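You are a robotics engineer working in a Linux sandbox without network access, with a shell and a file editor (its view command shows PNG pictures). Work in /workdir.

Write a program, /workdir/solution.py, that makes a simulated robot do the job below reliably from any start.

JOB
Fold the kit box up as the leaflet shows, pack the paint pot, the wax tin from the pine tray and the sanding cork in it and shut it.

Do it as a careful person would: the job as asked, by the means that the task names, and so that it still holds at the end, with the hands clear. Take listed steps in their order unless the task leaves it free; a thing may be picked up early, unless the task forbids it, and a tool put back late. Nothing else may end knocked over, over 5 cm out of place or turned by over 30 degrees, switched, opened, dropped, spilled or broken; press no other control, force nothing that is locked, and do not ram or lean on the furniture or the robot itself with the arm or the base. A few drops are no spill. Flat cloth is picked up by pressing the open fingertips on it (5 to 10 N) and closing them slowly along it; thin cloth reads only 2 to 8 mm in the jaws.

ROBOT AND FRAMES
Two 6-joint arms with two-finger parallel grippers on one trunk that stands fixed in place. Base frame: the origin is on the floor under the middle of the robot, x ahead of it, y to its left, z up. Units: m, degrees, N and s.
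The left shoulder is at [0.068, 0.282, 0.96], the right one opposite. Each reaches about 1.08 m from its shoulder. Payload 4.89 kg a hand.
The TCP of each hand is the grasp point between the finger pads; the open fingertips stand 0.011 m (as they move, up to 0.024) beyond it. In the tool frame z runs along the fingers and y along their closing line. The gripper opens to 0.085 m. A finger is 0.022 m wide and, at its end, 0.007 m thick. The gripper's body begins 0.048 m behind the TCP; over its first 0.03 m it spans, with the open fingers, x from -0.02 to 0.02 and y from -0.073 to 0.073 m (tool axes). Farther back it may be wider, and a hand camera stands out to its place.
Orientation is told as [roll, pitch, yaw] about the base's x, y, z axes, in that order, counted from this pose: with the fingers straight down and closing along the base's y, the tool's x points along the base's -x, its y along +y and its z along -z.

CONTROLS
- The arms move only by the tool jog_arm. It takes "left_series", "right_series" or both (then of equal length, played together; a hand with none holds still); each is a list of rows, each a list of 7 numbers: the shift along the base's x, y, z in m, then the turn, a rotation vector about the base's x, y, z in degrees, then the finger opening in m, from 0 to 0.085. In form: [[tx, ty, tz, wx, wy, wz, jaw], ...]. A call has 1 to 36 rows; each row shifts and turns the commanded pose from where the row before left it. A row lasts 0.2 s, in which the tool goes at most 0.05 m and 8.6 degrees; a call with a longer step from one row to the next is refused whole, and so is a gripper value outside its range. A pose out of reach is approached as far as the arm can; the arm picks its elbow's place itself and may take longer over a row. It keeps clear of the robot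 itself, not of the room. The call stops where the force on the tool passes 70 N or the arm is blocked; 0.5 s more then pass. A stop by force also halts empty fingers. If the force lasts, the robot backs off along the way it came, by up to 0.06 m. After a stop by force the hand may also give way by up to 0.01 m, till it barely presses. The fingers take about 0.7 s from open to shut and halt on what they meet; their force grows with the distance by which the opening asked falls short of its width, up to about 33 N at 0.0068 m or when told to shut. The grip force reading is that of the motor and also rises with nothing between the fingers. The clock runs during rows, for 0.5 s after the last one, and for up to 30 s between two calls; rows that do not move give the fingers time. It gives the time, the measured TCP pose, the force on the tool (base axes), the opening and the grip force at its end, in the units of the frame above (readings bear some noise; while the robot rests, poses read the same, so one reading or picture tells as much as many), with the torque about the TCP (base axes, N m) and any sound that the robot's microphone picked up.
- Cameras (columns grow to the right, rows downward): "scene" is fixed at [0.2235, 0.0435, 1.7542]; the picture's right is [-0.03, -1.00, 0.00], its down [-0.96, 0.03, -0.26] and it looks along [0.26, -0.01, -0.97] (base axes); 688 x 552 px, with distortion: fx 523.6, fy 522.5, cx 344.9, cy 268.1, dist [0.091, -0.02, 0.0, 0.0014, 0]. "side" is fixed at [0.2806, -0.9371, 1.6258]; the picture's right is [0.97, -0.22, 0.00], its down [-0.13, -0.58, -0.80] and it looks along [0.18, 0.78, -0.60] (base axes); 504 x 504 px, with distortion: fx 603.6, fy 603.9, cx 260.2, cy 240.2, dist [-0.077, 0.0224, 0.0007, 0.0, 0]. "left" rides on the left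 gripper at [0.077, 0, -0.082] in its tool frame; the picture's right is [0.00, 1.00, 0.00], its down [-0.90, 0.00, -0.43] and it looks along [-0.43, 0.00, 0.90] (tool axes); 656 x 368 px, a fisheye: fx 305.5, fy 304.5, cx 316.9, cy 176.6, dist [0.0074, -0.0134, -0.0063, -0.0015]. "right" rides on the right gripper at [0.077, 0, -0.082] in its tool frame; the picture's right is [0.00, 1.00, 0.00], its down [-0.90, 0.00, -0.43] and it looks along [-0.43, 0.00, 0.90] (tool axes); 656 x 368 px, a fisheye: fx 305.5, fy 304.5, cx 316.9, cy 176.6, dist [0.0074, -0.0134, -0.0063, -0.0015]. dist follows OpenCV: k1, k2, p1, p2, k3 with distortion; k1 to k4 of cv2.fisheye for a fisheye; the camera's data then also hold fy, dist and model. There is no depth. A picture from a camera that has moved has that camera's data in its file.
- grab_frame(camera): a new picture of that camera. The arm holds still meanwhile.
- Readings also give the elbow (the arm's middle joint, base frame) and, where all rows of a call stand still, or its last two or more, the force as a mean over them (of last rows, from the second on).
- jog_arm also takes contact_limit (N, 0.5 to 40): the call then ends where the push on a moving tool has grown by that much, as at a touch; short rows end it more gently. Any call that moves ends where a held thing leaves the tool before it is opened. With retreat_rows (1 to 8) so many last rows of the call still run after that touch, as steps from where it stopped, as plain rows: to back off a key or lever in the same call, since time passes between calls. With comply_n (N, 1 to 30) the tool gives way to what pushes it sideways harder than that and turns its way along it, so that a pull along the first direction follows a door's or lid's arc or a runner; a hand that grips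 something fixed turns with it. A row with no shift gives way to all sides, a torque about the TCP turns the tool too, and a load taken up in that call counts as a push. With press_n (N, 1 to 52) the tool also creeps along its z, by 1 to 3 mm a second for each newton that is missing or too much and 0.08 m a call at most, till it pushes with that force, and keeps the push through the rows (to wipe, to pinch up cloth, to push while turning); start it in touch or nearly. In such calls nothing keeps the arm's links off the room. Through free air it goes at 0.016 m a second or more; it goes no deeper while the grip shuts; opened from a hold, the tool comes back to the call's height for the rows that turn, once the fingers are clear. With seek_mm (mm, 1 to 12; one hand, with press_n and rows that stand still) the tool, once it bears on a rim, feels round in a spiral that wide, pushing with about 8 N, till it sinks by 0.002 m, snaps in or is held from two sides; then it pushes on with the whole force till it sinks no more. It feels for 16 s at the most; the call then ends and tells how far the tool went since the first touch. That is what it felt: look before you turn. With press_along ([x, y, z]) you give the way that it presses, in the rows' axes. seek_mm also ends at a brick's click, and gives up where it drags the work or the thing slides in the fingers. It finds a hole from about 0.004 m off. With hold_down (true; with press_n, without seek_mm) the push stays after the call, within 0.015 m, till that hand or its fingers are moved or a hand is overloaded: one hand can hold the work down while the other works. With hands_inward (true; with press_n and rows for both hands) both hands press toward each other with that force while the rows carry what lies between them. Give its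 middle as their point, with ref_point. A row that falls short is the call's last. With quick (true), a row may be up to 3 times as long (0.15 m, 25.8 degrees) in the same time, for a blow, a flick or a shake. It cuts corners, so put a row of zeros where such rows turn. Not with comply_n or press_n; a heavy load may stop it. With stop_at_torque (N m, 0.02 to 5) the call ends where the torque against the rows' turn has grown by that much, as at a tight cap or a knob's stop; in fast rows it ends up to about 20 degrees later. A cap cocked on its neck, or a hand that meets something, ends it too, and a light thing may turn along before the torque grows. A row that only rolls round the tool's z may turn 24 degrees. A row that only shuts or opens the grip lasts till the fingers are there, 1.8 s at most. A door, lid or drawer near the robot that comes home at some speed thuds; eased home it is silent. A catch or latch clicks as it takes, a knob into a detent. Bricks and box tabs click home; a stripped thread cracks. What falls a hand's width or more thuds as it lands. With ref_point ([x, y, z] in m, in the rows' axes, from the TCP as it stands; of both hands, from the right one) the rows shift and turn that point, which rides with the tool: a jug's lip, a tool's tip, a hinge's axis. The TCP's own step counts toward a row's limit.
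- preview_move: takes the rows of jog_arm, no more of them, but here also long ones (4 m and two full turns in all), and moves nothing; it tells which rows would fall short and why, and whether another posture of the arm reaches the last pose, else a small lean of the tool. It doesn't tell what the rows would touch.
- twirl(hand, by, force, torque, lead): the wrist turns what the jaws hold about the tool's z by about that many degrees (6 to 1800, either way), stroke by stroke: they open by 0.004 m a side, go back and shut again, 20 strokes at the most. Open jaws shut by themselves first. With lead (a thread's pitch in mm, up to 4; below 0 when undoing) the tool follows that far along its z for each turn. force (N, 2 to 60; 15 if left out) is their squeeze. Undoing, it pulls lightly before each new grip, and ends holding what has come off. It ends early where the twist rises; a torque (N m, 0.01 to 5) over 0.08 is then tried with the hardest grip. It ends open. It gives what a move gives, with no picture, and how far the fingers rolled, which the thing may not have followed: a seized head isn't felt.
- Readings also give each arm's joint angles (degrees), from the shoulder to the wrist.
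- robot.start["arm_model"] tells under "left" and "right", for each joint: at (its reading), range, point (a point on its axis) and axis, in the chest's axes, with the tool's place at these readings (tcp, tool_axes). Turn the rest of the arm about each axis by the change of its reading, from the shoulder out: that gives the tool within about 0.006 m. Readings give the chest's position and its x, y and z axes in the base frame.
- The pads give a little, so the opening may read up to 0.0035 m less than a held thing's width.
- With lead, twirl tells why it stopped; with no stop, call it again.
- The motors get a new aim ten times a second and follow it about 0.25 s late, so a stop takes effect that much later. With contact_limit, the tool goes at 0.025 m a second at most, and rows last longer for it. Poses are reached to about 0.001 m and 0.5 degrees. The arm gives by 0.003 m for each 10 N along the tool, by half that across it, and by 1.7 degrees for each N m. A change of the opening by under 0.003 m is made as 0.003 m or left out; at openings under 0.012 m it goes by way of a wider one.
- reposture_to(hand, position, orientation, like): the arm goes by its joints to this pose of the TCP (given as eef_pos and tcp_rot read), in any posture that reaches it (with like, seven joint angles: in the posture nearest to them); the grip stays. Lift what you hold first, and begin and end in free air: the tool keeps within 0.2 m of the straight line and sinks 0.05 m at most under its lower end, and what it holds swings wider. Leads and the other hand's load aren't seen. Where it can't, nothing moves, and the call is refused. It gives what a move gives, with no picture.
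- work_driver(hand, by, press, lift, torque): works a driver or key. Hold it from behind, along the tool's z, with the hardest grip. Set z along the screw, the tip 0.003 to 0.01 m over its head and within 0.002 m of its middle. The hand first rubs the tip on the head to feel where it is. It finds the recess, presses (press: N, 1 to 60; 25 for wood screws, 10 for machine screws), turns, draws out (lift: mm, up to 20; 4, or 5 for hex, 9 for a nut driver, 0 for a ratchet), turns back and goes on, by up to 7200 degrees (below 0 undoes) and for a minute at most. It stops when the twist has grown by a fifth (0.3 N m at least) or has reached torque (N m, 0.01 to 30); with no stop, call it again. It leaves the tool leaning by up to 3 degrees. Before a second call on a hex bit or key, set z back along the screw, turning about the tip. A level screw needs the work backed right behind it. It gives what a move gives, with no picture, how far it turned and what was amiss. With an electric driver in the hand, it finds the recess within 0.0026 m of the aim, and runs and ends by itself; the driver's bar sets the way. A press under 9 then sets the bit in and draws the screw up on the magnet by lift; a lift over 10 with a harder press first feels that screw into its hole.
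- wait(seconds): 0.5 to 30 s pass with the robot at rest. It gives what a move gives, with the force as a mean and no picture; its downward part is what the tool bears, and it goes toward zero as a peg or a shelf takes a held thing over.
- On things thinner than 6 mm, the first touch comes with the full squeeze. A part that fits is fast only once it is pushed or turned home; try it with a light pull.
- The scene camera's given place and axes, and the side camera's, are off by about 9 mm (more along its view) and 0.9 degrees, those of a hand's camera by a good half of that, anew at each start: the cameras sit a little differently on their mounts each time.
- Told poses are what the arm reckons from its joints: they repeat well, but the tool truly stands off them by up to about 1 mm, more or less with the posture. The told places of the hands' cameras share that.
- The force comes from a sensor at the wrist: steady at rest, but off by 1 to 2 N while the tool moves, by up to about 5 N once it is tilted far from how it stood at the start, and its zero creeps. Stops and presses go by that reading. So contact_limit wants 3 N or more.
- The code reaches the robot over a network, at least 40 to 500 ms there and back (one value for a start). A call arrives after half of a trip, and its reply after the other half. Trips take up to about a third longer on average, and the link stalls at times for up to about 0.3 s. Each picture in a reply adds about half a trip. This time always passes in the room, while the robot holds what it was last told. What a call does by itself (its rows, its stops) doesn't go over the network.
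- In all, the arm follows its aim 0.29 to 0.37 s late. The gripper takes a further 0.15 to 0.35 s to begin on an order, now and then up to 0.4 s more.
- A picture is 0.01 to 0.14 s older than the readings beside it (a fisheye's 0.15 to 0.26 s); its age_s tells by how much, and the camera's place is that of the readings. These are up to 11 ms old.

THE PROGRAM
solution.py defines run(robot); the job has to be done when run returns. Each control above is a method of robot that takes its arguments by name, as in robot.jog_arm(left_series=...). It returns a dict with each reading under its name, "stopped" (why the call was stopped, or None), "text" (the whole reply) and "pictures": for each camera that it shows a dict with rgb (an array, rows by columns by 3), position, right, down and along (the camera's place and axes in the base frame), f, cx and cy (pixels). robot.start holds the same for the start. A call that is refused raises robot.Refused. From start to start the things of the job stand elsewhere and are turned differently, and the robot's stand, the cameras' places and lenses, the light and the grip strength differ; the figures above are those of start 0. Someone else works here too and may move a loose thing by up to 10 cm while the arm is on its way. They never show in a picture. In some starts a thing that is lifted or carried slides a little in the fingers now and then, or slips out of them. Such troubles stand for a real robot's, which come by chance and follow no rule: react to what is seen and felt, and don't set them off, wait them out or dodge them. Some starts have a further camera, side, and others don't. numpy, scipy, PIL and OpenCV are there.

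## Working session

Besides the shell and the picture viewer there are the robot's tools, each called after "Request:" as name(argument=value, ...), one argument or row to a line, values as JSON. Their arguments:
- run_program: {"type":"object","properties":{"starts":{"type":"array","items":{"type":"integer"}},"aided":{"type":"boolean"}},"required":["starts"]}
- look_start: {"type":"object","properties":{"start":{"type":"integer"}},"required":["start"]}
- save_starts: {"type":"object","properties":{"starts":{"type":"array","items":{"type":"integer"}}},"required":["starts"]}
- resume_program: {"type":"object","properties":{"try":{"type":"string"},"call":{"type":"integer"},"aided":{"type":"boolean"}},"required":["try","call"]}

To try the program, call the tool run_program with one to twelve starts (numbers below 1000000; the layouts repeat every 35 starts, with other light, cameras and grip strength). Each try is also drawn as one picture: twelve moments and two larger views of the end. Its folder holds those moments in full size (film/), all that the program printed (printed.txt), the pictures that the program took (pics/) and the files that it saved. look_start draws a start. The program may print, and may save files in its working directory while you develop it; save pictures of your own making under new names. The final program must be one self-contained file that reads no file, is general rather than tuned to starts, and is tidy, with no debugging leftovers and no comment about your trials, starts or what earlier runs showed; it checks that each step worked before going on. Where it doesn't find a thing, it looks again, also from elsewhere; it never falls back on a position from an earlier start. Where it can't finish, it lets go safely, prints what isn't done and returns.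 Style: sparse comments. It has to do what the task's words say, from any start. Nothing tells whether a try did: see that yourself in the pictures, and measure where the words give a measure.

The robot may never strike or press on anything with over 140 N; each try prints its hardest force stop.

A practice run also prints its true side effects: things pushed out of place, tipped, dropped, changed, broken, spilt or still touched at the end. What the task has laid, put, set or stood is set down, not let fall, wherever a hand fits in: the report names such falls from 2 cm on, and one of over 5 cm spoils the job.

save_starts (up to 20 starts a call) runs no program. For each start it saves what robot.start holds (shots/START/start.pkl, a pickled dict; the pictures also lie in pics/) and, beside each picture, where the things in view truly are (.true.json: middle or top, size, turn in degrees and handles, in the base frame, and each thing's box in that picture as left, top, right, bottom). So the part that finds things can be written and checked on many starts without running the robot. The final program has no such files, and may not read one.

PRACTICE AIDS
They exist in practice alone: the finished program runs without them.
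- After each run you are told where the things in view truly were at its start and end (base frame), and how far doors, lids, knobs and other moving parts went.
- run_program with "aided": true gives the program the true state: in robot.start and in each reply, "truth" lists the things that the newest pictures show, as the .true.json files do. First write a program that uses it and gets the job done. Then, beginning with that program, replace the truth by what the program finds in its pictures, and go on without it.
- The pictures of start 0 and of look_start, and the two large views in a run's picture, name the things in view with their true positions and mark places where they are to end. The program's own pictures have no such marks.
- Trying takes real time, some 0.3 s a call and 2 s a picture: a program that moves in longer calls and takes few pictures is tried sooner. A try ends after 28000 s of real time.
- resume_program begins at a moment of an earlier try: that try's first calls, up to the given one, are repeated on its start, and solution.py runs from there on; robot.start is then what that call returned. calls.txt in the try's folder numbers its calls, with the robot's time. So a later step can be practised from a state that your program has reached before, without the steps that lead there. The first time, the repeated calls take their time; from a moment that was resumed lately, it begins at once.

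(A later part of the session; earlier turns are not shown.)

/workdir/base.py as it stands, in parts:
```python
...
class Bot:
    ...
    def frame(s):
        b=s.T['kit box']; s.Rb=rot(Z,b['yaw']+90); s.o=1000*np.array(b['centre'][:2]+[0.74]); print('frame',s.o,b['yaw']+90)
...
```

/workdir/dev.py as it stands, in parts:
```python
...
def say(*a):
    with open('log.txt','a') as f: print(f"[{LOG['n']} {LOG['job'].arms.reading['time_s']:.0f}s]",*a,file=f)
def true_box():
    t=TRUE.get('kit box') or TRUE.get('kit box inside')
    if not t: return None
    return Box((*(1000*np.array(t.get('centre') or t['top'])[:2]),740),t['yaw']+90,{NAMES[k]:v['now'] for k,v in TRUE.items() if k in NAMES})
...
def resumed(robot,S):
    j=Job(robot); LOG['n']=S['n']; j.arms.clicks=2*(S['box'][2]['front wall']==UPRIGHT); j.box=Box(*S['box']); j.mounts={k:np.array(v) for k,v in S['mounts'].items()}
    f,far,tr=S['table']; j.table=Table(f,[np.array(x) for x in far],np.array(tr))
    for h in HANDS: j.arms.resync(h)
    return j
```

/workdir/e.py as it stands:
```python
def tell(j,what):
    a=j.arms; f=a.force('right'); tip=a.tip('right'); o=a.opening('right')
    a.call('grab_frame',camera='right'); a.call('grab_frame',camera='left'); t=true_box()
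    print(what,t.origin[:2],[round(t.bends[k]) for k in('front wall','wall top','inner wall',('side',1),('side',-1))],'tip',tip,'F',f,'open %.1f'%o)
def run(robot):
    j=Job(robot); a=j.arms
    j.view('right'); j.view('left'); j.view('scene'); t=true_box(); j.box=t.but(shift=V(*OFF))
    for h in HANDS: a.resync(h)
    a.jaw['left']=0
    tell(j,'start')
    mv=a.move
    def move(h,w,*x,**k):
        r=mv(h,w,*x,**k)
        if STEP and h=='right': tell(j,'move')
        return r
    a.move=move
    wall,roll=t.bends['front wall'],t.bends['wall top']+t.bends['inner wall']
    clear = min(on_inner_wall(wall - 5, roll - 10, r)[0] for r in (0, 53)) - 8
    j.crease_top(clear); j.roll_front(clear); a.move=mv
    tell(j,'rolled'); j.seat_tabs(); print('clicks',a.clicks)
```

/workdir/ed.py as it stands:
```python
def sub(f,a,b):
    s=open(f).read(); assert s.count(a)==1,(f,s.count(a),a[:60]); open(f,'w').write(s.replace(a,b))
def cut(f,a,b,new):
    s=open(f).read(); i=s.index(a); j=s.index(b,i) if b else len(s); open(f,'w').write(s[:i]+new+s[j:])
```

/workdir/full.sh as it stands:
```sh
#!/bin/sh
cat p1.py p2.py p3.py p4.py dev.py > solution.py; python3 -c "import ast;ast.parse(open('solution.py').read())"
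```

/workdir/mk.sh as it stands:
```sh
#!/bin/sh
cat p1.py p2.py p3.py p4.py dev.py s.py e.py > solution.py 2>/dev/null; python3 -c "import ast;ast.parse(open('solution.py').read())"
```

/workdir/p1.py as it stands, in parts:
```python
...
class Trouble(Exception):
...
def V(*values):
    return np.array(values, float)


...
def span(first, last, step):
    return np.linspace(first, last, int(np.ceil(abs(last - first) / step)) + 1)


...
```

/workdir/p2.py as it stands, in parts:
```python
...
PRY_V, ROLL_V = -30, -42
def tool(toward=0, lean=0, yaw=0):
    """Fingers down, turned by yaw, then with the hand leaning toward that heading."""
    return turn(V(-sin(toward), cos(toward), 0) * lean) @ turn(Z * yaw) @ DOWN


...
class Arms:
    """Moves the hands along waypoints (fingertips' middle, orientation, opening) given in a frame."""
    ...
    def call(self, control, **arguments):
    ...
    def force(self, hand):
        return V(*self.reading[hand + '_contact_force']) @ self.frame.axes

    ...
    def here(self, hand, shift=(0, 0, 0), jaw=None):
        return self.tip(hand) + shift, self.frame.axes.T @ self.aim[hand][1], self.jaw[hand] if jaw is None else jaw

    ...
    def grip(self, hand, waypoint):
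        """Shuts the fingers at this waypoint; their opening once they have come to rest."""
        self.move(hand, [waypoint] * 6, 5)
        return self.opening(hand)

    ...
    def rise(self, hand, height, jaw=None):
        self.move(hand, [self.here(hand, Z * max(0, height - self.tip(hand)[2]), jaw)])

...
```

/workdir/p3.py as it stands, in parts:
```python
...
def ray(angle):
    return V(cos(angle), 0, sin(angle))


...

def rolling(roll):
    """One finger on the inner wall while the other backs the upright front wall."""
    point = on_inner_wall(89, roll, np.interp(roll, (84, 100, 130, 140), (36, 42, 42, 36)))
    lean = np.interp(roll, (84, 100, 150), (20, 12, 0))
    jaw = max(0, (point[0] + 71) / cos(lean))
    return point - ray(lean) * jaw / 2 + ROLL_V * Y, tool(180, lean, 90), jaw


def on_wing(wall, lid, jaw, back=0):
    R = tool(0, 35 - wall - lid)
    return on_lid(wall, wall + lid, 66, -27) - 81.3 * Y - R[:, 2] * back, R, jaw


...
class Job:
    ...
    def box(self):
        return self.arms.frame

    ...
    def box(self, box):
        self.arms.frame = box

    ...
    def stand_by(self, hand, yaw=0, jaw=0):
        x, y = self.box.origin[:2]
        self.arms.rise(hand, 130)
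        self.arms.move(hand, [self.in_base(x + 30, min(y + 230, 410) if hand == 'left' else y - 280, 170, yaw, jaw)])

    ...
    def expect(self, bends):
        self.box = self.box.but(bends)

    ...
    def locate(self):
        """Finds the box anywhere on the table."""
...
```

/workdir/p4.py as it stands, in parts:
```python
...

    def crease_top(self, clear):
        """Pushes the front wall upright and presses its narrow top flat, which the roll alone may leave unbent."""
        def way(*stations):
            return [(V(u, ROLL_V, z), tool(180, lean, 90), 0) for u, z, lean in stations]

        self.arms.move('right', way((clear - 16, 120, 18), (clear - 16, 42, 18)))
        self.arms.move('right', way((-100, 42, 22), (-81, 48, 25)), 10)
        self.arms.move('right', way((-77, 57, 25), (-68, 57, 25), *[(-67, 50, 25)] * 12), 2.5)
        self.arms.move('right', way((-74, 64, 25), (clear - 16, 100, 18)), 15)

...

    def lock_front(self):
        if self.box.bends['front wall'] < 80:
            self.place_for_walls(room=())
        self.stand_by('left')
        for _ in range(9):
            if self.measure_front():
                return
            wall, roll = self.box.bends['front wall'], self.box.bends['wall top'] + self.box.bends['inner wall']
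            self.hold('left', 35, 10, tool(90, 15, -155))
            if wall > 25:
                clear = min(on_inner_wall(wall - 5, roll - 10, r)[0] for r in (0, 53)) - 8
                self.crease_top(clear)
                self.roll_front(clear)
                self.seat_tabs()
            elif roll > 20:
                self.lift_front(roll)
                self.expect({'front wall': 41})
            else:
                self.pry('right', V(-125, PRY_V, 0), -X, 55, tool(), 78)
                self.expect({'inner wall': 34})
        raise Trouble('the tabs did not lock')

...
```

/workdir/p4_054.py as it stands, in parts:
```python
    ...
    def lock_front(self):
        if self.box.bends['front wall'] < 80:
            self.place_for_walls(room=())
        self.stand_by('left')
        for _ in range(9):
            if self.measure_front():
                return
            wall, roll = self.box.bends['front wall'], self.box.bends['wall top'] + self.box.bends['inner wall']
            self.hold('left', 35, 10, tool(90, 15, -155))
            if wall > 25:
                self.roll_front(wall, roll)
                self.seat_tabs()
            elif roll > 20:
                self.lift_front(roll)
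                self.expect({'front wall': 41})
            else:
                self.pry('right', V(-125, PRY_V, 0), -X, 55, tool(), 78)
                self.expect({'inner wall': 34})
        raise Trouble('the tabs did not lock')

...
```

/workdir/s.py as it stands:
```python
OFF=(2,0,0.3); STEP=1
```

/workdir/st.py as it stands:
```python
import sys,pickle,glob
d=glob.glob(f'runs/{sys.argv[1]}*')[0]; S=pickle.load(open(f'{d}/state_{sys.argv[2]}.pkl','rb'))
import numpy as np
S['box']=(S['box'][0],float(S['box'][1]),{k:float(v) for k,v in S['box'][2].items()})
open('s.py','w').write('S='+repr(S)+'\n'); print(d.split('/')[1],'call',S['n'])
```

Request:
resume_program(
  try="054_start7014",
  call=225,
  aided=true,
)

```text
start 7014: the program crashed; ended at 520 s after 28 calls; force stops 0; side effects: kit box is still touched; kit box inner is still touched; picture: runs/059_start7014/film.png
truly, at the start (base frame, m): kit box middle [0.54, 0.322, 0.741], turned -23.0 degrees; paint pot middle [0.463, 0.038, 0.756], turned -161.0 degrees; kit box inside top [0.54, 0.324, 0.742], turned -23.0 degrees; wax tin middle [0.488, -0.034, 0.754], turned -161.0 degrees; sanding cork middle [0.513, -0.107, 0.754], turned -161.0 degrees; pine tray middle [0.488, -0.036, 0.746], turned -161.0 degrees; kit box left side middle [0.438, 0.366, 0.741], turned to -0.0 degrees (shut 90.0, open 0.0); kit box left front ear middle [0.401, 0.277, 0.741], turned to -0.0 degrees (shut 90.0, open 0.0); kit box front wall middle [0.501, 0.234, 0.741], turned to -0.0 degrees (shut 90.0, open 0.0); kit box left back ear middle [0.477, 0.454, 0.741], turned to 0.0 degrees (shut 90.0, open 0.0); kit box back wall middle [0.578, 0.411, 0.741], turned to -0.0 degrees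 (shut 90.0, open 0.0); kit box wall top middle [0.49, 0.208, 0.741], turned to -0.0 degrees (shut 90.0, open 0.0); kit box inner wall middle [0.479, 0.181, 0.741], turned to 0.0 degrees (shut 90.0, open 0.0); kit box right side middle [0.641, 0.279, 0.741], turned to -0.0 degrees (shut 90.0, open 0.0); kit box right front ear middle [0.602, 0.19, 0.741], turned to -0.0 degrees (shut 90.0, open 0.0); kit box right back ear middle [0.678, 0.367, 0.741], turned to 0.0 degrees (shut 90.0, open 0.0)
truly, at the end (base frame, m): kit box middle [0.518, 0.184, 0.741], turned -88.0 degrees; paint pot middle [0.463, 0.038, 0.756], turned -161.0 degrees; kit box inside top [0.519, 0.184, 0.742], turned -88.0 degrees; wax tin middle [0.488, -0.034, 0.754], turned -161.0 degrees; sanding cork middle [0.513, -0.107, 0.754], turned -161.0 degrees; kit box right front ear middle [0.466, 0.119, 0.772], turned to 113.7 degrees (shut 90.0, open 0.0); kit box inner wall middle [0.463, 0.182, 0.8], turned to 86.2 degrees (shut 90.0, open 0.0); kit box wall top middle [0.437, 0.18, 0.795], turned to 11.4 degrees (shut 90.0, open 0.0); kit box front wall middle [0.443, 0.181, 0.767], turned to 77.1 degrees (shut 90.0, open 0.0); kit box left back ear middle [0.584, 0.248, 0.773], turned to 87.7 degrees (shut 90.0, open 0.0); kit box back wall middle [0.614, 0.188, 0.741], turned to 0.0 degrees (shut 90.0, open 0.0); kit box left side middle [0.515, 0.273, 0.767], turned to 77.8 degrees (shut 90.0, open 0.0); kit box right side middle [0.522, 0.095, 0.767], turned to 77.7 degrees (shut 90.0, open 0.0); kit box right back ear middle [0.589, 0.125, 0.773], turned to 88.7 degrees (shut 90.0, open 0.0); kit box left front ear middle [0.46, 0.244, 0.772], turned to 113.4 degrees (shut 90.0, open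 0.0); kit box lid middle [0.707, 0.192, 0.741], turned to -0.0 degrees (shut 90.0, open 0.0)
truly, parts that move: kit box left side turns from 90 (shut) to 0 (open) degrees: -0 at the start, -0 to 85.8 on the way, 77.8 at the end; kit box left front ear turns from 90 (shut) to 0 (open) degrees: -0 at the start, -0 to 127.2 on the way, 113.4 at the end; kit box front wall turns from 90 (shut) to 0 (open) degrees: -0 at the start, -0 to 99.8 on the way, 77.1 at the end; kit box left back ear turns from 90 (shut) to 0 (open) degrees: 0 at the start, 0 to 87.7 on the way, 87.7 at the end; kit box back wall turns from 90 (shut) to 0 (open) degrees: -0 at the start, -0 to -0 on the way, 0 at the end; kit box wall top turns from 90 (shut) to 0 (open) degrees: -0 at the start, -0 to 12.9 on the way, 11.4 at the end; kit box inner wall turns from 90 (shut) to 0 (open) degrees: 0 at the start, 0 to 86.2 on the way, 86.2 at the end; kit box right side turns from 90 (shut) to 0 (open) degrees: -0 at the start, -0 to 84.9 on the way, 77.7 at the end
start [518. 184.] [48, 1, 30, 86, 85] tip [-122.   -51.2  129.2] F [-0.2 -0.2  0.6] open 85.3
move [518. 184.] [48, 1, 30, 86, 85] tip [-159.2  -42.2   42.1] F [-0.5  0.   0.3] open 0.0
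move [518. 184.] [88, 2, 30, 86, 85] tip [-81.3 -42.8  48.3] F [-1.1  1.1  0.5] open 0.0
move [518. 184.] [100, 2, 30, 76, 76] tip [-67.8 -42.5  50. ] F [-1.8  1.2  1.1] open 0.0
move [518. 184.] [56, 2, 30, 76, 76] tip [-159.4  -42.3  100.3] F [ 0.4  0.4 -0.1] open 0.0
move [518. 184.] [91, 2, 30, 76, 76] tip [-92.1 -42.3  56.1] F [-0.8 -0.4  0.3] open 41.6
move [518. 184.] [77, 12, 85, 78, 78] tip [-65.9 -41.8  24.5] F [1.  0.1 5.2] open 55.2
rolled [518. 184.] [77, 12, 86, 78, 78] tip [-65.9 -41.8  24.5] F [1.  0.1 5.2] open 55.2
Traceback (most recent call last):
  File "solution.py", line 1568, in run
    tell(j,'rolled'); j.seat_tabs(); print('clicks',a.clicks)
                      ~~~~~~~~~~~^^
  File "solution.py", line 1522, in g
    try: r=f(self,*a,**k)
           ~^^^^^^^^^^^^^
  File "solution.py", line 1179, in seat_tabs
    raise Trouble('the front wall is not in the fingers')
<run_path>.Trouble: the front wall is not in the fingers
```

```bash
cd /workdir; python3 - <<'E'
exec(open('ed.py').read())
o=open('p3_054.py').read()
cut('p3.py',"def rolling(","def on_wing(",o[o.index("def rolling("):o.index("def on_wing(")])
cut('p4.py',"    def crease_top(","    def lock_front(",'''    def press_top(self, depth):
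        arms, R = self.arms, tool(90, 20, -90)
        if arms.tip('left')[0] > -55:
            arms.rise('left', 90)
            arms.move('left', [(V(20, 50, 100), tool(90, 20, -120), 0), (V(-66.8, 40, 85), R, 0)])
        arms.move('left', [(V(-66.8, 40, 65), R, 0)])
        arms.move('left', [(V(-66.8, 40, depth), R, 0)], 2)

    def roll_front(self, wall, roll):
        """Rolls the inner wall over into the box, and pinches it against the front wall.

        Halfway the narrow top is pressed flat, or the inner wall could jam on the ears.
        """
        def rolled(first, last):
            return [rolling(89, roll, np.interp(roll, (130, 140), (42, 36)), np.interp(roll, (100, 150), (10, 0)))
                    for roll in span(first, last, 10)]

        arms = self.arms
        if roll < 72:
            tip, R, jaw = rolling(min(wall - 5, 40), np.clip(roll - 10, 15, 20), 40, 18, 85, 9)
            arms.move('right', [(tip + (-15, 0, 60), R, jaw), (tip, R, jaw)])
            stages = ((55, 25, 18), (70, 30, 18), (82, 35, 18), (88, 40, 18), (89, 50, 14), (89, 60, 10), (89, 75, 10))
            arms.move('right', [rolling(wall, roll, 40, lean, 85, 7) for wall, roll, lean in stages], 10)
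            arms.move('right', [rolling(89, 90, 42, 10, 65)] + rolled(100, 100), 5)
        else:
            stages = ((-128, 100, 22, 85), (-128, 36, 22, 85), (-71, 44, 35, 85), *[(-71, 46, 30, 52)] * 3)
            way = [(V(u, ROLL_V, z) + ray(lean) * jaw / 2, tool(180, lean, 90), jaw) for u, z, lean, jaw in stages]
            arms.move('right', way + rolled(100, 100), 12)
        self.press_top(48)
        arms.move('right', rolled(100, 150), 5)
        arms.move('left', [arms.here('left', 12 * Z)], 4)
        arms.move('right', rolled(159, 168) + [(V(-66.8, ROLL_V, 22), tool(yaw=90), 0)], 5)
        self.expect({'front wall': 50, 'wall top': 42, 'inner wall': 54})

    def seat_tabs(self):
        """Presses the wall's top down while the pinch eases, so that the tabs go into their slots."""
        arms, pinch = self.arms, V(-66.8, ROLL_V, 22)
        before = arms.clicks
        for depth in (48, 45, 45):
            if not 4 < arms.grip('right', (pinch, tool(yaw=90), 0)) < 10:
                raise Trouble('the front wall is not in the fingers')
            self.press_top(depth)
            arms.move('right', [(pinch - 8 * Z, tool(yaw=90), 0)] * 2, 2)
            arms.move('right', [(pinch - 8 * Z, tool(yaw=90), 15)] * 3)
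            arms.move('left', [arms.here('left', 20 * Z)])
            if arms.clicks >= before + 2:
                break
        arms.move('right', [(pinch - 8 * Z, tool(yaw=90), 26)] * 2)
        self.stand_by('left')
        self.expect({('side', 1): 86, ('side', -1): 86})

''')
cut('p4.py',"                clear = min(","                self.seat_tabs()","                self.roll_front(wall, roll)\n")
cut('e.py',"    clear = min(","    tell(j,'rolled')","    j.roll_front(wall,roll); a.move=mv\n")
sub('e.py',"if STEP and h=='right': tell(j,'move')","if STEP: tell(j,h)")
sub('e.py',"'open %.1f'%o)","'open %.1f'%o,'L',a.tip('left'),a.force('left'))")
sub('e.py',"print('clicks',a.clicks)","print('clicks',a.clicks); tell(j,'seated')")
E
./mk.sh
```

```text
(no output)
```

Request:
resume_program(
  try="054_start7014",
  call=225,
  aided=true,
)

```text
start 7014: the program ran to its end; ended at 544 s after 51 calls; force stops 0; side effects: none; picture: runs/060_start7014/film.png
truly, at the start (base frame, m): kit box middle [0.54, 0.322, 0.741], turned -23.0 degrees; paint pot middle [0.463, 0.038, 0.756], turned -161.0 degrees; kit box inside top [0.54, 0.324, 0.742], turned -23.0 degrees; wax tin middle [0.488, -0.034, 0.754], turned -161.0 degrees; sanding cork middle [0.513, -0.107, 0.754], turned -161.0 degrees; pine tray middle [0.488, -0.036, 0.746], turned -161.0 degrees; kit box left side middle [0.438, 0.366, 0.741], turned to -0.0 degrees (shut 90.0, open 0.0); kit box left front ear middle [0.401, 0.277, 0.741], turned to -0.0 degrees (shut 90.0, open 0.0); kit box front wall middle [0.501, 0.234, 0.741], turned to -0.0 degrees (shut 90.0, open 0.0); kit box left back ear middle [0.477, 0.454, 0.741], turned to 0.0 degrees (shut 90.0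, open 0.0); kit box back wall middle [0.578, 0.411, 0.741], turned to -0.0 degrees (shut 90.0, open 0.0); kit box wall top middle [0.49, 0.208, 0.741], turned to -0.0 degrees (shut 90.0, open 0.0); kit box inner wall middle [0.479, 0.181, 0.741], turned to 0.0 degrees (shut 90.0, open 0.0); kit box right side middle [0.641, 0.279, 0.741], turned to -0.0 degrees (shut 90.0, open 0.0); kit box right front ear middle [0.602, 0.19, 0.741], turned to -0.0 degrees (shut 90.0, open 0.0); kit box right back ear middle [0.678, 0.367, 0.741], turned to 0.0 degrees (shut 90.0, open 0.0)
truly, at the end (base frame, m): kit box middle [0.52, 0.184, 0.741], turned -88.0 degrees; paint pot middle [0.463, 0.038, 0.756], turned -161.0 degrees; kit box inside top [0.521, 0.184, 0.742], turned -88.0 degrees; wax tin middle [0.488, -0.034, 0.754], turned -161.0 degrees; sanding cork middle [0.513, -0.107, 0.754], turned -161.0 degrees; kit box right front ear middle [0.454, 0.127, 0.768], turned to 89.6 degrees (shut 90.0, open 0.0); kit box inner wall middle [0.455, 0.182, 0.768], turned to 90.5 degrees (shut 90.0, open 0.0); kit box front wall middle [0.45, 0.182, 0.768], turned to 89.5 degrees (shut 90.0, open 0.0); kit box wall top middle [0.452, 0.182, 0.794], turned to 88.7 degrees (shut 90.0, open 0.0); kit box right side middle [0.523, 0.1, 0.768], turned to 89.3 degrees (shut 90.0, open 0.0); kit box right back ear middle [0.59, 0.131, 0.768], turned to 88.6 degrees (shut 90.0, open 0.0); kit box left side middle [0.517, 0.268, 0.768], turned to 89.3 degrees (shut 90.0, open 0.0); kit box left back ear middle [0.586, 0.242, 0.768], turned to 87.7 degrees (shut 90.0, open 0.0); kit box back wall middle [0.616, 0.187, 0.741], turned to -0.0 degrees (shut 90.0, open 0.0); pine tray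 middle [0.488, -0.036, 0.746], turned -161.0 degrees; kit box lid middle [0.708, 0.19, 0.741], turned to 0.0 degrees (shut 90.0, open 0.0)
truly, parts that move: kit box left side turns from 90 (shut) to 0 (open) degrees: -0 at the start, -0 to 89.3 on the way, 89.3 at the end; kit box left front ear turns from 90 (shut) to 0 (open) degrees: -0 at the start, -0 to 108 on the way, 89.6 at the end; kit box front wall turns from 90 (shut) to 0 (open) degrees: -0 at the start, -0 to 91.5 on the way, 89.5 at the end; kit box left back ear turns from 90 (shut) to 0 (open) degrees: 0 at the start, 0 to 87.7 on the way, 87.7 at the end; kit box back wall turns from 90 (shut) to 0 (open) degrees: -0 at the start, -0 to 0.4 on the way, -0 at the end; kit box wall top turns from 90 (shut) to 0 (open) degrees: -0 at the start, -0 to 90.5 on the way, 88.7 at the end; kit box inner wall turns from 90 (shut) to 0 (open) degrees: 0 at the start, 0 to 106.4 on the way, 90.5 at the end; kit box right side turns from 90 (shut) to 0 (open) degrees: -0 at the start, -0 to 89.3 on the way, 89.3 at the end
start [518. 184.] [48, 1, 30, 86, 85] tip [-122.   -51.2  129.2] F [-0.4 -0.1  0.6] open 85.3 L [35.6  8.9  2.2] [-0.1 -1.6 38. ]
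right [518. 184.] [48, 1, 30, 86, 85] tip [-182.5  -41.7   57.5] F [-0.5 -0.4  0.1] open 85.3 L [35.6  8.9  2.2] [-0.4 -2.  38.5]
right [518. 184.] [90, 12, 61, 86, 85] tip [-78.3 -42.2  61.9] F [-1.1  0.4  1.4] open 85.3 L [35.6  9.   2.2] [-0.2 -1.5 38.1]
right [518. 184.] [91, 12, 86, 86, 85] tip [-48.8 -42.9  47.5] F [-2.4  0.7  1.2] open 46.3 L [35.6  9.   2.2] [ 0.2 -1.5 37.7]
left [519. 184.] [90, 12, 87, 86, 85] tip [-47.5 -42.3  47.5] F [-0.8 -0.2  1.2] open 46.8 L [30.8  9.9 85.4] [-0.1 -0.7 -0.8]
left [520. 184.] [90, 11, 88, 86, 85] tip [-47.4 -42.3  47.4] F [-0.8 -0.4  1.1] open 46.8 L [-66.1  39.9  84.7] [-0.2 -0.7 -0.9]
left [520. 184.] [90, 10, 88, 86, 85] tip [-47.5 -42.3  47.3] F [-1.2 -0.4  1.4] open 46.3 L [-66.5  39.8  64.7] [ 0.1 -0.5 -0.2]
left [520. 184.] [91, 44, 52, 86, 86] tip [-47.2 -42.5  48. ] F [ 1.2 -0.1  1.8] open 46.8 L [-63.1  39.6  61. ] [ 1.1 -3.8 35.6]
right [520. 184.] [89, 89, 58, 89, 89] tip [-59.8 -42.3  24.6] F [-1.   0.4  1. ] open 24.8 L [-63.3  40.1  57.7] [-0.5 -1.4  4.2]
left [519. 184.] [88, 81, 67, 89, 89] tip [-60.  -42.2  24.7] F [-0.8  0.   1.4] open 24.8 L [-63.3  40.2  69.2] [-0.1 -1.  -0.2]
right [520. 184.] [90, 74, 106, 89, 89] tip [-67.5 -42.1  22.4] F [ 0.6  0.4 -0.2] open 6.4 L [-63.3  40.3  69.2] [-0.  -0.9 -0.1]
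rolled [520. 184.] [90, 74, 106, 89, 89] tip [-67.5 -42.1  22.4] F [ 0.6  0.4 -0.2] open 6.4 L [-63.3  40.3  69.2] [-0.  -0.9 -0.1]
clicks 2
seated [520. 184.] [90, 89, 90, 89, 89] tip [-67.8 -42.1  14.9] F [-0.3  0.6  0.9] open 25.6 L [ 37.8 225.7 169. ] [-0.5 -0.6  0.2]
```

```bash
cd /workdir; python3 st.py 055_start7014 turn_ears_in; cat > e.py <<'E'
def run(robot):
    j=resumed(robot,S); a=j.arms; a.clicks=0
    j.expect({'front wall': 50, 'wall top': 42, 'inner wall': 54})
    mv=a.move
    def move(h,w,*x,**k):
        r=mv(h,w,*x,**k)
        if traceback.extract_stack()[-2].name in('roll_front','press_top'):
            a.call('grab_frame',camera='right'); t=true_box()
            print(h,[round(t.bends[k]) for k in('front wall','wall top','inner wall',('side',1),('side',-1),('ear',-1,-1))],a.tip(h),a.force(h))
        return r
    a.move=move
    m=j.measure_front
    def mf():
        r=m(); t=true_box(); print('measured',r,[(round(j.box.bends[k]),t.bends[k]) for k in('front wall','wall top','inner wall')],j.box.origin-t.origin); return r
    j.measure_front=mf
    j.locate(); j.lock_front(); print('ok')
E
./mk.sh
```

```text
055_start7014 call 199
```

Request:
resume_program(
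  try="054_start7014",
  call=234,
  aided=true,
)

```text
start 7014: the program ran to its end; ended at 595 s after 49 calls; force stops 0; side effects: none; picture: runs/061_start7014/film.png
truly, at the start (base frame, m): kit box middle [0.54, 0.322, 0.741], turned -23.0 degrees; paint pot middle [0.463, 0.038, 0.756], turned -161.0 degrees; kit box inside top [0.54, 0.324, 0.742], turned -23.0 degrees; wax tin middle [0.488, -0.034, 0.754], turned -161.0 degrees; sanding cork middle [0.513, -0.107, 0.754], turned -161.0 degrees; pine tray middle [0.488, -0.036, 0.746], turned -161.0 degrees; kit box left side middle [0.438, 0.366, 0.741], turned to -0.0 degrees (shut 90.0, open 0.0); kit box left front ear middle [0.401, 0.277, 0.741], turned to -0.0 degrees (shut 90.0, open 0.0); kit box front wall middle [0.501, 0.234, 0.741], turned to -0.0 degrees (shut 90.0, open 0.0); kit box left back ear middle [0.477, 0.454, 0.741], turned to 0.0 degrees (shut 90.0, open 0.0); kit box back wall middle [0.578, 0.411, 0.741], turned to -0.0 degrees (shut 90.0, open 0.0); kit box wall top middle [0.49, 0.208, 0.741], turned to -0.0 degrees (shut 90.0, open 0.0); kit box inner wall middle [0.479, 0.181, 0.741], turned to 0.0 degrees (shut 90.0, open 0.0); kit box right side middle [0.641, 0.279, 0.741], turned to -0.0 degrees (shut 90.0, open 0.0); kit box right front ear middle [0.602, 0.19, 0.741], turned to -0.0 degrees (shut 90.0, open 0.0); kit box right back ear middle [0.678, 0.367, 0.741], turned to 0.0 degrees (shut 90.0, open 0.0)
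truly, at the end (base frame, m): kit box middle [0.518, 0.185, 0.741], turned -88.0 degrees; paint pot middle [0.463, 0.038, 0.756], turned -161.0 degrees; kit box inside top [0.519, 0.185, 0.742], turned -88.0 degrees; wax tin middle [0.488, -0.034, 0.754], turned -161.0 degrees; sanding cork middle [0.513, -0.107, 0.754], turned -161.0 degrees; kit box wall top middle [0.45, 0.182, 0.794], turned to 86.5 degrees (shut 90.0, open 0.0); kit box right front ear middle [0.453, 0.128, 0.767], turned to 89.6 degrees (shut 90.0, open 0.0); kit box front wall middle [0.448, 0.182, 0.768], turned to 89.5 degrees (shut 90.0, open 0.0); kit box inner wall middle [0.453, 0.182, 0.768], turned to 92.7 degrees (shut 90.0, open 0.0); kit box left front ear middle [0.449, 0.236, 0.767], turned to 89.6 degrees (shut 90.0, open 0.0); kit box right side middle [0.521, 0.101, 0.768], turned to 90.0 degrees (shut 90.0, open 0.0); kit box left side middle [0.515, 0.268, 0.768], turned to 90.0 degrees (shut 90.0, open 0.0); kit box right back ear middle [0.588, 0.132, 0.767], turned to 88.5 degrees (shut 90.0, open 0.0); pine tray middle [0.488, -0.036, 0.746], turned -161.0 degrees; kit box left back ear middle [0.584, 0.243, 0.767], turned to 87.5 degrees (shut 90.0, open 0.0); kit box back wall middle [0.614, 0.188, 0.741], turned to -0.1 degrees (shut 90.0, open 0.0)
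truly, parts that move: kit box left side turns from 90 (shut) to 0 (open) degrees: -0 at the start, -0 to 91.6 on the way, 90 at the end; kit box left front ear turns from 90 (shut) to 0 (open) degrees: -0 at the start, -0 to 97.5 on the way, 89.6 at the end; kit box front wall turns from 90 (shut) to 0 (open) degrees: -0 at the start, -0 to 90.8 on the way, 89.5 at the end; kit box left back ear turns from 90 (shut) to 0 (open) degrees: 0 at the start, 0 to 87.8 on the way, 87.5 at the end; kit box back wall turns from 90 (shut) to 0 (open) degrees: -0 at the start, -1.5 to -0 on the way, -0.1 at the end; kit box wall top turns from 90 (shut) to 0 (open) degrees: -0 at the start, -0 to 87.9 on the way, 86.5 at the end; kit box inner wall turns from 90 (shut) to 0 (open) degrees: 0 at the start, 0 to 142.2 on the way, 92.7 at the end; kit box right side turns from 90 (shut) to 0 (open) degrees: -0 at the start, -0 to 90 on the way, 90 at the end
measured False [(48, 51.5), (22, 1.4), (56, 76.0)] [ 2.6 -0.2  0.3]
right [91, 3, 96, 86, 86, 96] [-49.4 -43.2  46.8] [-4.1  1.2 -0.3]
left [80, 4, 103, 86, 86, 89] [-67.5  40.2  84.7] [ 0.3 -1.1 -0.7]
left [80, 4, 103, 86, 86, 89] [-67.1  40.2  64.8] [ 0.8 -0.8 -0.3]
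left [81, 8, 106, 88, 88, 89] [-65.4  40.1  61. ] [-3.6 -1.2 35.1]
right [85, 2, 126, 90, 90, 89] [-52.  -43.   32.9] [12.7 -2.5 16.2]
left [90, 8, 142, 90, 90, 90] [-64.1  39.6  72.4] [-0.5 -1.2 -0.9]
right [91, 41, 132, 90, 90, 90] [-66.8 -42.7  22.8] [-0.9  1.1  3.2]
left [90, 54, 126, 90, 90, 90] [-67.5  39.4  65. ] [-0.6 -1.3 -0.9]
left [90, 68, 112, 90, 90, 90] [-66.   39.5  59.2] [-3.1 -4.4 31.9]
measured True [(90, 89.5), (90, 86.5), (90, 92.7)] [3.1 0.5 0.3]
ok
```

```bash
cd /workdir; python3 - <<'E'
exec(open('ed.py').read())
sub('p3.py',"def on_wing(","""def on_wall_top(u, z):
    return V(u, 40, z), tool(90, 20, -90), 0


def on_wing(""")
cut('p4.py',"    def press_top(","    def lock_front(",'''    def press_top(self, u, depth):
        arms = self.arms
        if arms.tip('left')[0] > -55:
            arms.rise('left', 90)
            arms.move('left', [(V(20, 50, 100), tool(90, 20, -120), 0), on_wall_top(u, 85)])
        arms.move('left', [on_wall_top(u, 65)])
        arms.move('left', [on_wall_top(u, depth)], 2)

    def roll_front(self, wall, roll):
        """Rolls the inner wall over into the box, and pinches it against the front wall.

        Halfway the wall's narrow top is pressed flat, or the inner wall could jam on the ears.
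        """
        def rolled(first, last):
            return [rolling(89, roll, np.interp(roll, (130, 140), (41, 36)), np.interp(roll, (92, 150), (13, 0)))
                    for roll in span(first, last, 10)]

        arms, halfway = self.arms, np.clip(roll + 30, 92, 115)
        if roll < 72:
            tip, R, jaw = rolling(min(wall - 5, 40), np.clip(roll - 10, 15, 20), 40, 18, 85, 9)
            arms.move('right', [(tip + (-15, 0, 60), R, jaw), (tip, R, jaw)])
            stages = ((55, 25, 18), (70, 30, 18), (82, 35, 18), (88, 40, 18), (89, 50, 14), (89, 60, 10), (89, 75, 10))
            arms.move('right', [rolling(wall, roll, 40, lean, 85, 7) for wall, roll, lean in stages], 10)
            way = [rolling(89, 88, 41, 12, 65)]
        else:
            stages = ((-128, 100, 22, 85), (-128, 36, 22, 85), (-72, 44, 35, 85), (-72, 46, 30, 52))
            way = [(V(u, ROLL_V, z) + ray(lean) * jaw / 2, tool(180, lean, 90), jaw) for u, z, lean, jaw in stages]
            arms.move('right', way[:3], 12)
            way = way[3:]
        arms.move('right', way + rolled(92, halfway), 3)
        self.press_top(-68, 48)
        arms.move('right', rolled(halfway, 150), 5)
        arms.move('left', [on_wall_top(-66.8, 70)], 4)
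        arms.move('right', rolled(159, 168) + [(V(-66.8, ROLL_V, 22), tool(yaw=90), 0)], 5)
        self.expect({'front wall': 50, 'wall top': 42, 'inner wall': 54})

    def seat_tabs(self):
        """Presses the wall's top down while the pinch eases, so that the tabs go into their slots."""
        arms, pinch = self.arms, V(-66.8, ROLL_V, 22)
        before = arms.clicks
        for depth in (48, 45, 45):
            if not 4 < arms.grip('right', (pinch, tool(yaw=90), 0)) < 10:
                raise Trouble('the front wall is not in the fingers')
            self.press_top(-66.8, depth)
            arms.move('right', [(pinch - 8 * Z, tool(yaw=90), 0)] * 2, 2)
            arms.move('right', [(pinch - 8 * Z, tool(yaw=90), 15)] * 3)
            arms.move('left', [on_wall_top(-66.8, 75)])
            if arms.clicks >= before + 2:
                break
        arms.move('right', [(pinch - 8 * Z, tool(yaw=90), 26)] * 2)
        self.stand_by('left')
        self.expect({('side', 1): 86, ('side', -1): 86})

''')
s=open('dev.py').read()
if 'FRONTLOG' not in s:
    s+='''
# FRONTLOG
_move=Arms.move
def move(self,h,w,*x,**k):
    r=_move(self,h,w,*x,**k)
    if traceback.extract_stack()[-2].name in('roll_front','press_top'):
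        self.call('grab_frame',camera='right'); t=true_box()
        if t: say('F',h,[round(t.bends.get(k,-1)) for k in('front wall','wall top','inner wall',('side',1),('side',-1),('ear',-1,-1))],'du %.1f'%(t.origin-self.frame.origin)[0],self.tip(h),self.force(h))
    return r
Arms.move=move
'''
    open('dev.py','w').write(s)
E
./full.sh
```

```text
(no output)
```

Request:
run_program(
  starts=[7025,7014,8003,8018],
  aided=true,
)

```text
start 7025: the program ran to its end; ended at 1021 s after 506 calls; force stops 0; side effects: none; picture: runs/062_start7025/film.png
truly, at the start (base frame, m): kit box middle [0.474, 0.264, 0.741], turned 30.0 degrees; paint pot middle [0.294, 0.056, 0.756], turned -163.0 degrees; kit box inside top [0.473, 0.265, 0.742], turned 30.0 degrees; wax tin middle [0.315, -0.017, 0.754], turned -163.0 degrees; sanding cork middle [0.338, -0.092, 0.754], turned -163.0 degrees; kit box inner wall middle [0.551, 0.131, 0.741], turned to 0.0 degrees (shut 90.0, open 0.0); kit box wall top middle [0.537, 0.156, 0.741], turned to -0.0 degrees (shut 90.0, open 0.0); kit box left front ear middle [0.428, 0.125, 0.741], turned to -0.0 degrees (shut 90.0, open 0.0); kit box right lid wing middle [0.464, 0.481, 0.741], turned to 0.0 degrees (shut 90.0, open 0.0); kit box front wall middle [0.523, 0.181, 0.741], turned to -0.0 degrees (shut 90.0, open 0.0); kit box right back ear middle [0.521, 0.402, 0.741], turned to 0.0 degrees (shut 90.0, open 0.0); box leaflet middle [0.853, 0.063, 0.873], turned -89.0 degrees; pine tray middle [0.316, -0.019, 0.746], turned -163.0 degrees; kit box right side middle [0.569, 0.319, 0.741], turned to -0.0 degrees (shut 90.0, open 0.0); kit box right front ear middle [0.617, 0.236, 0.741], turned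 to -0.0 degrees (shut 90.0, open 0.0); kit box lid middle [0.379, 0.427, 0.741], turned to 0.0 degrees (shut 90.0, open 0.0)
truly, at the end (base frame, m): kit box middle [0.446, 0.18, 0.741], turned -180.0 degrees; paint pot middle [0.477, 0.208, 0.754], turned 146.0 degrees; kit box inside top [0.446, 0.179, 0.742], turned -180.0 degrees; wax tin middle [0.477, 0.148, 0.752], turned 147.0 degrees; sanding cork middle [0.413, 0.18, 0.752], turned 90.0 degrees; kit box wall top middle [0.446, 0.248, 0.794], turned to 86.9 degrees (shut 90.0, open 0.0); kit box front wall middle [0.446, 0.25, 0.768], turned to 89.5 degrees (shut 90.0, open 0.0); kit box lid flap middle [0.446, 0.241, 0.771], turned to 87.3 degrees (shut 90.0, open 0.0); kit box inner wall middle [0.446, 0.245, 0.768], turned to 92.3 degrees (shut 90.0, open 0.0); kit box right front ear middle [0.391, 0.248, 0.768], turned to 89.6 degrees (shut 90.0, open 0.0); kit box left front ear middle [0.5, 0.248, 0.768], turned to 89.6 degrees (shut 90.0, open 0.0); kit box lid middle [0.446, 0.175, 0.794], turned to 92.6 degrees (shut 90.0, open 0.0); kit box right lid wing middle [0.365, 0.178, 0.773], turned to 88.0 degrees (shut 90.0, open 0.0); kit box right side middle [0.362, 0.18, 0.768], turned to 89.3 degrees (shut 90.0, open 0.0); kit box left lid wing middle [0.526, 0.178, 0.773], turned to 88.0 degrees (shut 90.0, open 0.0); kit box left side middle [0.529, 0.18, 0.768], turned to 89.3 degrees (shut 90.0, open 0.0)
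truly, parts that move: kit box inner wall turns from 90 (shut) to 0 (open) degrees: 0 at the start, 0 to 106.8 on the way, 92.3 at the end; kit box wall top turns from 90 (shut) to 0 (open) degrees: -0 at the start, -0 to 98.4 on the way, 86.9 at the end; kit box left front ear turns from 90 (shut) to 0 (open) degrees: -0 at the start, -21.5 to 155.1 on the way, 89.6 at the end; kit box right lid wing turns from 90 (shut) to 0 (open) degrees: 0 at the start, 0 to 147.2 on the way, 88 at the end; kit box front wall turns from 90 (shut) to 0 (open) degrees: -0 at the start, -0 to 90.6 on the way, 89.5 at the end; kit box right back ear turns from 90 (shut) to 0 (open) degrees: 0 at the start, -21.1 to 154.8 on the way, 89.5 at the end; kit box right side turns from 90 (shut) to 0 (open) degrees: -0 at the start, -0 to 146.7 on the way, 89.3 at the end; kit box right front ear turns from 90 (shut) to 0 (open) degrees: -0 at the start, -21.1 to 153.8 on the way, 89.6 at the end
The box is folded, packed and shut.

start 7014: the program ran to its end; ended at 1010 s after 499 calls; force stops 0; side effects: none; picture: runs/062_start7014/film.png
truly, at the start (base frame, m): kit box middle [0.54, 0.322, 0.741], turned -23.0 degrees; paint pot middle [0.463, 0.038, 0.756], turned -161.0 degrees; kit box inside top [0.54, 0.324, 0.742], turned -23.0 degrees; wax tin middle [0.488, -0.034, 0.754], turned -161.0 degrees; sanding cork middle [0.513, -0.107, 0.754], turned -161.0 degrees; pine tray middle [0.488, -0.036, 0.746], turned -161.0 degrees; kit box left side middle [0.438, 0.366, 0.741], turned to -0.0 degrees (shut 90.0, open 0.0); kit box left front ear middle [0.401, 0.277, 0.741], turned to -0.0 degrees (shut 90.0, open 0.0); kit box front wall middle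 [0.501, 0.234, 0.741], turned to -0.0 degrees (shut 90.0, open 0.0); kit box left back ear middle [0.477, 0.454, 0.741], turned to 0.0 degrees (shut 90.0, open 0.0); kit box back wall middle [0.578, 0.411, 0.741], turned to -0.0 degrees (shut 90.0, open 0.0); kit box wall top middle [0.49, 0.208, 0.741], turned to -0.0 degrees (shut 90.0, open 0.0); kit box inner wall middle [0.479, 0.181, 0.741], turned to 0.0 degrees (shut 90.0, open 0.0); kit box right side middle [0.641, 0.279, 0.741], turned to -0.0 degrees (shut 90.0, open 0.0); kit box right front ear middle [0.602, 0.19, 0.741], turned to -0.0 degrees (shut 90.0, open 0.0); kit box right back ear middle [0.678, 0.367, 0.741], turned to 0.0 degrees (shut 90.0, open 0.0)
truly, at the end (base frame, m): kit box middle [0.443, 0.18, 0.741], turned 180.0 degrees; kit box inside top [0.443, 0.179, 0.742], turned 180.0 degrees; sanding cork middle [0.411, 0.178, 0.752], turned 90.0 degrees; kit box wall top middle [0.443, 0.247, 0.794], turned to 85.1 degrees (shut 90.0, open 0.0); kit box lid flap middle [0.443, 0.241, 0.774], turned to 88.4 degrees (shut 90.0, open 0.0); kit box front wall middle [0.443, 0.25, 0.768], turned to 89.5 degrees (shut 90.0, open 0.0); kit box inner wall middle [0.443, 0.245, 0.768], turned to 94.1 degrees (shut 90.0, open 0.0); kit box right front ear middle [0.388, 0.247, 0.768], turned to 89.6 degrees (shut 90.0, open 0.0); kit box left front ear middle [0.498, 0.247, 0.768], turned to 89.6 degrees (shut 90.0, open 0.0); kit box lid middle [0.443, 0.174, 0.795], turned to 91.4 degrees (shut 90.0, open 0.0); kit box right lid wing middle [0.362, 0.178, 0.775], turned to 88.0 degrees (shut 90.0, open 0.0); kit box right side middle [0.359, 0.18, 0.768], turned to 89.2 degrees (shut 90.0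, open 0.0); kit box left lid wing middle [0.524, 0.178, 0.775], turned to 88.0 degrees (shut 90.0, open 0.0); kit box left side middle [0.527, 0.18, 0.768], turned to 89.2 degrees (shut 90.0, open 0.0); kit box back wall middle [0.443, 0.109, 0.768], turned to 87.7 degrees (shut 90.0, open 0.0); kit box left back ear middle [0.499, 0.112, 0.768], turned to 89.5 degrees (shut 90.0, open 0.0)
truly, parts that move: kit box left side turns from 90 (shut) to 0 (open) degrees: -0 at the start, -0 to 145.1 on the way, 89.2 at the end; kit box left front ear turns from 90 (shut) to 0 (open) degrees: -0 at the start, -16.5 to 156.3 on the way, 89.6 at the end; kit box front wall turns from 90 (shut) to 0 (open) degrees: -0 at the start, -0 to 90.5 on the way, 89.5 at the end; kit box left back ear turns from 90 (shut) to 0 (open) degrees: 0 at the start, -16.5 to 153.9 on the way, 89.5 at the end; kit box back wall turns from 90 (shut) to 0 (open) degrees: -0 at the start, -0.2 to 90.5 on the way, 87.7 at the end; kit box wall top turns from 90 (shut) to 0 (open) degrees: -0 at the start, -0 to 87.8 on the way, 85.1 at the end; kit box inner wall turns from 90 (shut) to 0 (open) degrees: 0 at the start, 0 to 106.6 on the way, 94.1 at the end; kit box right side turns from 90 (shut) to 0 (open) degrees: -0 at the start, -0 to 143.6 on the way, 89.2 at the end
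The box is folded, packed and shut.

start 8003: the program ran to its end; ended at 1070 s after 523 calls; force stops 0; side effects: none; picture: runs/062_start8003/film.png
truly, at the start (base frame, m): kit box middle [0.446, 0.189, 0.741], turned 52.0 degrees; paint pot middle [0.318, -0.01, 0.756], turned -102.0 degrees; kit box inside top [0.445, 0.189, 0.742], turned 52.0 degrees; wax tin middle [0.393, -0.025, 0.754], turned -102.0 degrees; sanding cork middle [0.469, -0.04, 0.754], turned -102.0 degrees; kit box right back ear middle [0.437, 0.334, 0.741], turned to 0.0 degrees (shut 90.0, open 0.0); kit box right side middle [0.513, 0.276, 0.741], turned to -0.0 degrees (shut 90.0, open 0.0); kit box right front ear middle [0.59, 0.217, 0.741], turned to -0.0 degrees (shut 90.0, open 0.0); kit box right lid wing middle [0.355, 0.385, 0.741], turned to 0.0 degrees (shut 90.0, open 0.0); kit box back wall middle [0.37, 0.247, 0.741], turned to -0.0 degrees (shut 90.0, open 0.0); pine tray middle [0.395, -0.025, 0.746], turned -102.0 degrees; kit box lid middle [0.296, 0.304, 0.741], turned to 0.0 degrees (shut 90.0, open 0.0); kit box front wall middle [0.523, 0.13, 0.741], turned to -0.0 degrees (shut 90.0, open 0.0); kit box wall top middle [0.545, 0.112, 0.741], turned to -0.0 degrees (shut 90.0, open 0.0); kit box left front ear middle [0.456, 0.043, 0.741], turned to -0.0 degrees (shut 90.0, open 0.0); kit box inner wall middle [0.568, 0.095, 0.741], turned to 0.0 degrees (shut 90.0, open 0.0)
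truly, at the end (base frame, m): kit box middle [0.437, 0.179, 0.741], turned -180.0 degrees; paint pot middle [0.468, 0.21, 0.754], turned 169.0 degrees; kit box inside top [0.437, 0.178, 0.742], turned -180.0 degrees; wax tin middle [0.466, 0.147, 0.752], turned 170.0 degrees; sanding cork middle [0.404, 0.178, 0.752], turned 90.0 degrees; kit box wall top middle [0.437, 0.247, 0.794], turned to 86.6 degrees (shut 90.0, open 0.0); kit box front wall middle [0.437, 0.249, 0.768], turned to 89.5 degrees (shut 90.0, open 0.0); kit box lid flap middle [0.437, 0.24, 0.771], turned to 87.3 degrees (shut 90.0, open 0.0); kit box inner wall middle [0.437, 0.244, 0.768], turned to 92.6 degrees (shut 90.0, open 0.0); kit box right front ear middle [0.382, 0.246, 0.768], turned to 89.6 degrees (shut 90.0, open 0.0); kit box left front ear middle [0.491, 0.247, 0.768], turned to 89.6 degrees (shut 90.0, open 0.0); kit box lid middle [0.437, 0.173, 0.794], turned to 92.5 degrees (shut 90.0, open 0.0); kit box right lid wing middle [0.356, 0.177, 0.773], turned to 88.0 degrees (shut 90.0, open 0.0); kit box left lid wing middle [0.518, 0.177, 0.773], turned to 88.0 degrees (shut 90.0, open 0.0); kit box right side middle [0.353, 0.179, 0.768], turned to 89.3 degrees (shut 90.0, open 0.0); kit box left side middle [0.521, 0.179, 0.768], turned to 89.3 degrees (shut 90.0, open 0.0)
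truly, parts that move: kit box right back ear turns from 90 (shut) to 0 (open) degrees: 0 at the start, -21.8 to 154.5 on the way, 89.5 at the end; kit box right side turns from 90 (shut) to 0 (open) degrees: -0 at the start, -0 to 146.9 on the way, 89.3 at the end; kit box right front ear turns from 90 (shut) to 0 (open) degrees: -0 at the start, -21.9 to 154.7 on the way, 89.6 at the end; kit box right lid wing turns from 90 (shut) to 0 (open) degrees: 0 at the start, 0 to 148.9 on the way, 88 at the end; kit box back wall turns from 90 (shut) to 0 (open) degrees: -0 at the start, -0.4 to 90.5 on the way, 87.7 at the end; kit box lid turns from 90 (shut) to 0 (open) degrees: 0 at the start, -2.5 to 92.5 on the way, 92.5 at the end; kit box front wall turns from 90 (shut) to 0 (open) degrees: -0 at the start, -0 to 90.6 on the way, 89.5 at the end; kit box wall top turns from 90 (shut) to 0 (open) degrees: -0 at the start, -0 to 96.4 on the way, 86.6 at the end
The box is folded, packed and shut.

start 8018: the program ran to its end; ended at 976 s after 494 calls; force stops 0; side effects: none; picture: runs/062_start8018/film.png
truly, at the start (base frame, m): kit box middle [0.511, 0.127, 0.741], turned -43.0 degrees; paint pot middle [0.36, -0.136, 0.756], turned -100.0 degrees; kit box inside top [0.511, 0.128, 0.742], turned -43.0 degrees; wax tin middle [0.435, -0.149, 0.754], turned -100.0 degrees; sanding cork middle [0.512, -0.163, 0.754], turned -100.0 degrees; kit box right back ear middle [0.656, 0.122, 0.741], turned to 0.0 degrees (shut 90.0, open 0.0); kit box back wall middle [0.576, 0.198, 0.741], turned to -0.0 degrees (shut 90.0, open 0.0); kit box right side middle [0.591, 0.052, 0.741], turned to -0.0 degrees (shut 90.0, open 0.0); kit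 box right lid wing middle [0.715, 0.199, 0.741], turned to 0.0 degrees (shut 90.0, open 0.0); kit box lid middle [0.639, 0.265, 0.741], turned to 0.0 degrees (shut 90.0, open 0.0); kit box left back ear middle [0.496, 0.272, 0.741], turned to 0.0 degrees (shut 90.0, open 0.0); kit box right front ear middle [0.525, -0.018, 0.741], turned to -0.0 degrees (shut 90.0, open 0.0); kit box front wall middle [0.445, 0.057, 0.741], turned to -0.0 degrees (shut 90.0, open 0.0); pine tray middle [0.437, -0.15, 0.746], turned -100.0 degrees; kit box lid flap middle [0.7, 0.33, 0.741], turned to 0.0 degrees (shut 90.0, open 0.0); kit box left lid wing middle [0.568, 0.336, 0.741], turned to 0.0 degrees (shut 90.0, open 0.0)
truly, at the end (base frame, m): kit box middle [0.428, 0.175, 0.741], turned -180.0 degrees; paint pot middle [0.46, 0.203, 0.754], turned 170.0 degrees; kit box inside top [0.428, 0.174, 0.742], turned -180.0 degrees; wax tin middle [0.457, 0.142, 0.752], turned 170.0 degrees; sanding cork middle [0.396, 0.175, 0.752], turned 91.0 degrees; kit box wall top middle [0.428, 0.242, 0.794], turned to 85.3 degrees (shut 90.0, open 0.0); kit box lid flap middle [0.428, 0.236, 0.773], turned to 88.7 degrees (shut 90.0, open 0.0); kit box front wall middle [0.428, 0.245, 0.768], turned to 89.5 degrees (shut 90.0, open 0.0); kit box inner wall middle [0.428, 0.24, 0.768], turned to 93.9 degrees (shut 90.0, open 0.0); kit box left front ear middle [0.483, 0.242, 0.768], turned to 89.6 degrees (shut 90.0, open 0.0); kit box right front ear middle [0.373, 0.242, 0.768], turned to 89.6 degrees (shut 90.0, open 0.0); kit box lid middle [0.428, 0.17, 0.795], turned to 91.2 degrees (shut 90.0, open 0.0); kit box left lid wing middle [0.509, 0.174, 0.774], turned to 88.0 degrees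 (shut 90.0, open 0.0); kit box right lid wing middle [0.347, 0.173, 0.774], turned to 88.0 degrees (shut 90.0, open 0.0); kit box left side middle [0.512, 0.175, 0.768], turned to 89.2 degrees (shut 90.0, open 0.0); kit box right side middle [0.344, 0.175, 0.768], turned to 89.2 degrees (shut 90.0, open 0.0)
truly, parts that move: kit box right back ear turns from 90 (shut) to 0 (open) degrees: 0 at the start, -18.8 to 154.7 on the way, 89.5 at the end; kit box back wall turns from 90 (shut) to 0 (open) degrees: -0 at the start, -1 to 90.5 on the way, 88.2 at the end; kit box right side turns from 90 (shut) to 0 (open) degrees: -0 at the start, -0 to 145.9 on the way, 89.2 at the end; kit box right lid wing turns from 90 (shut) to 0 (open) degrees: 0 at the start, 0 to 146.4 on the way, 88 at the end; kit box lid turns from 90 (shut) to 0 (open) degrees: 0 at the start, -3.8 to 91.2 on the way, 91.2 at the end; kit box left back ear turns from 90 (shut) to 0 (open) degrees: 0 at the start, -18 to 153.7 on the way, 89.5 at the end; kit box right front ear turns from 90 (shut) to 0 (open) degrees: -0 at the start, -18.8 to 154.4 on the way, 89.6 at the end; kit box front wall turns from 90 (shut) to 0 (open) degrees: -0 at the start, -0 to 90.7 on the way, 89.5 at the end
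The box is folded, packed and shut.
```

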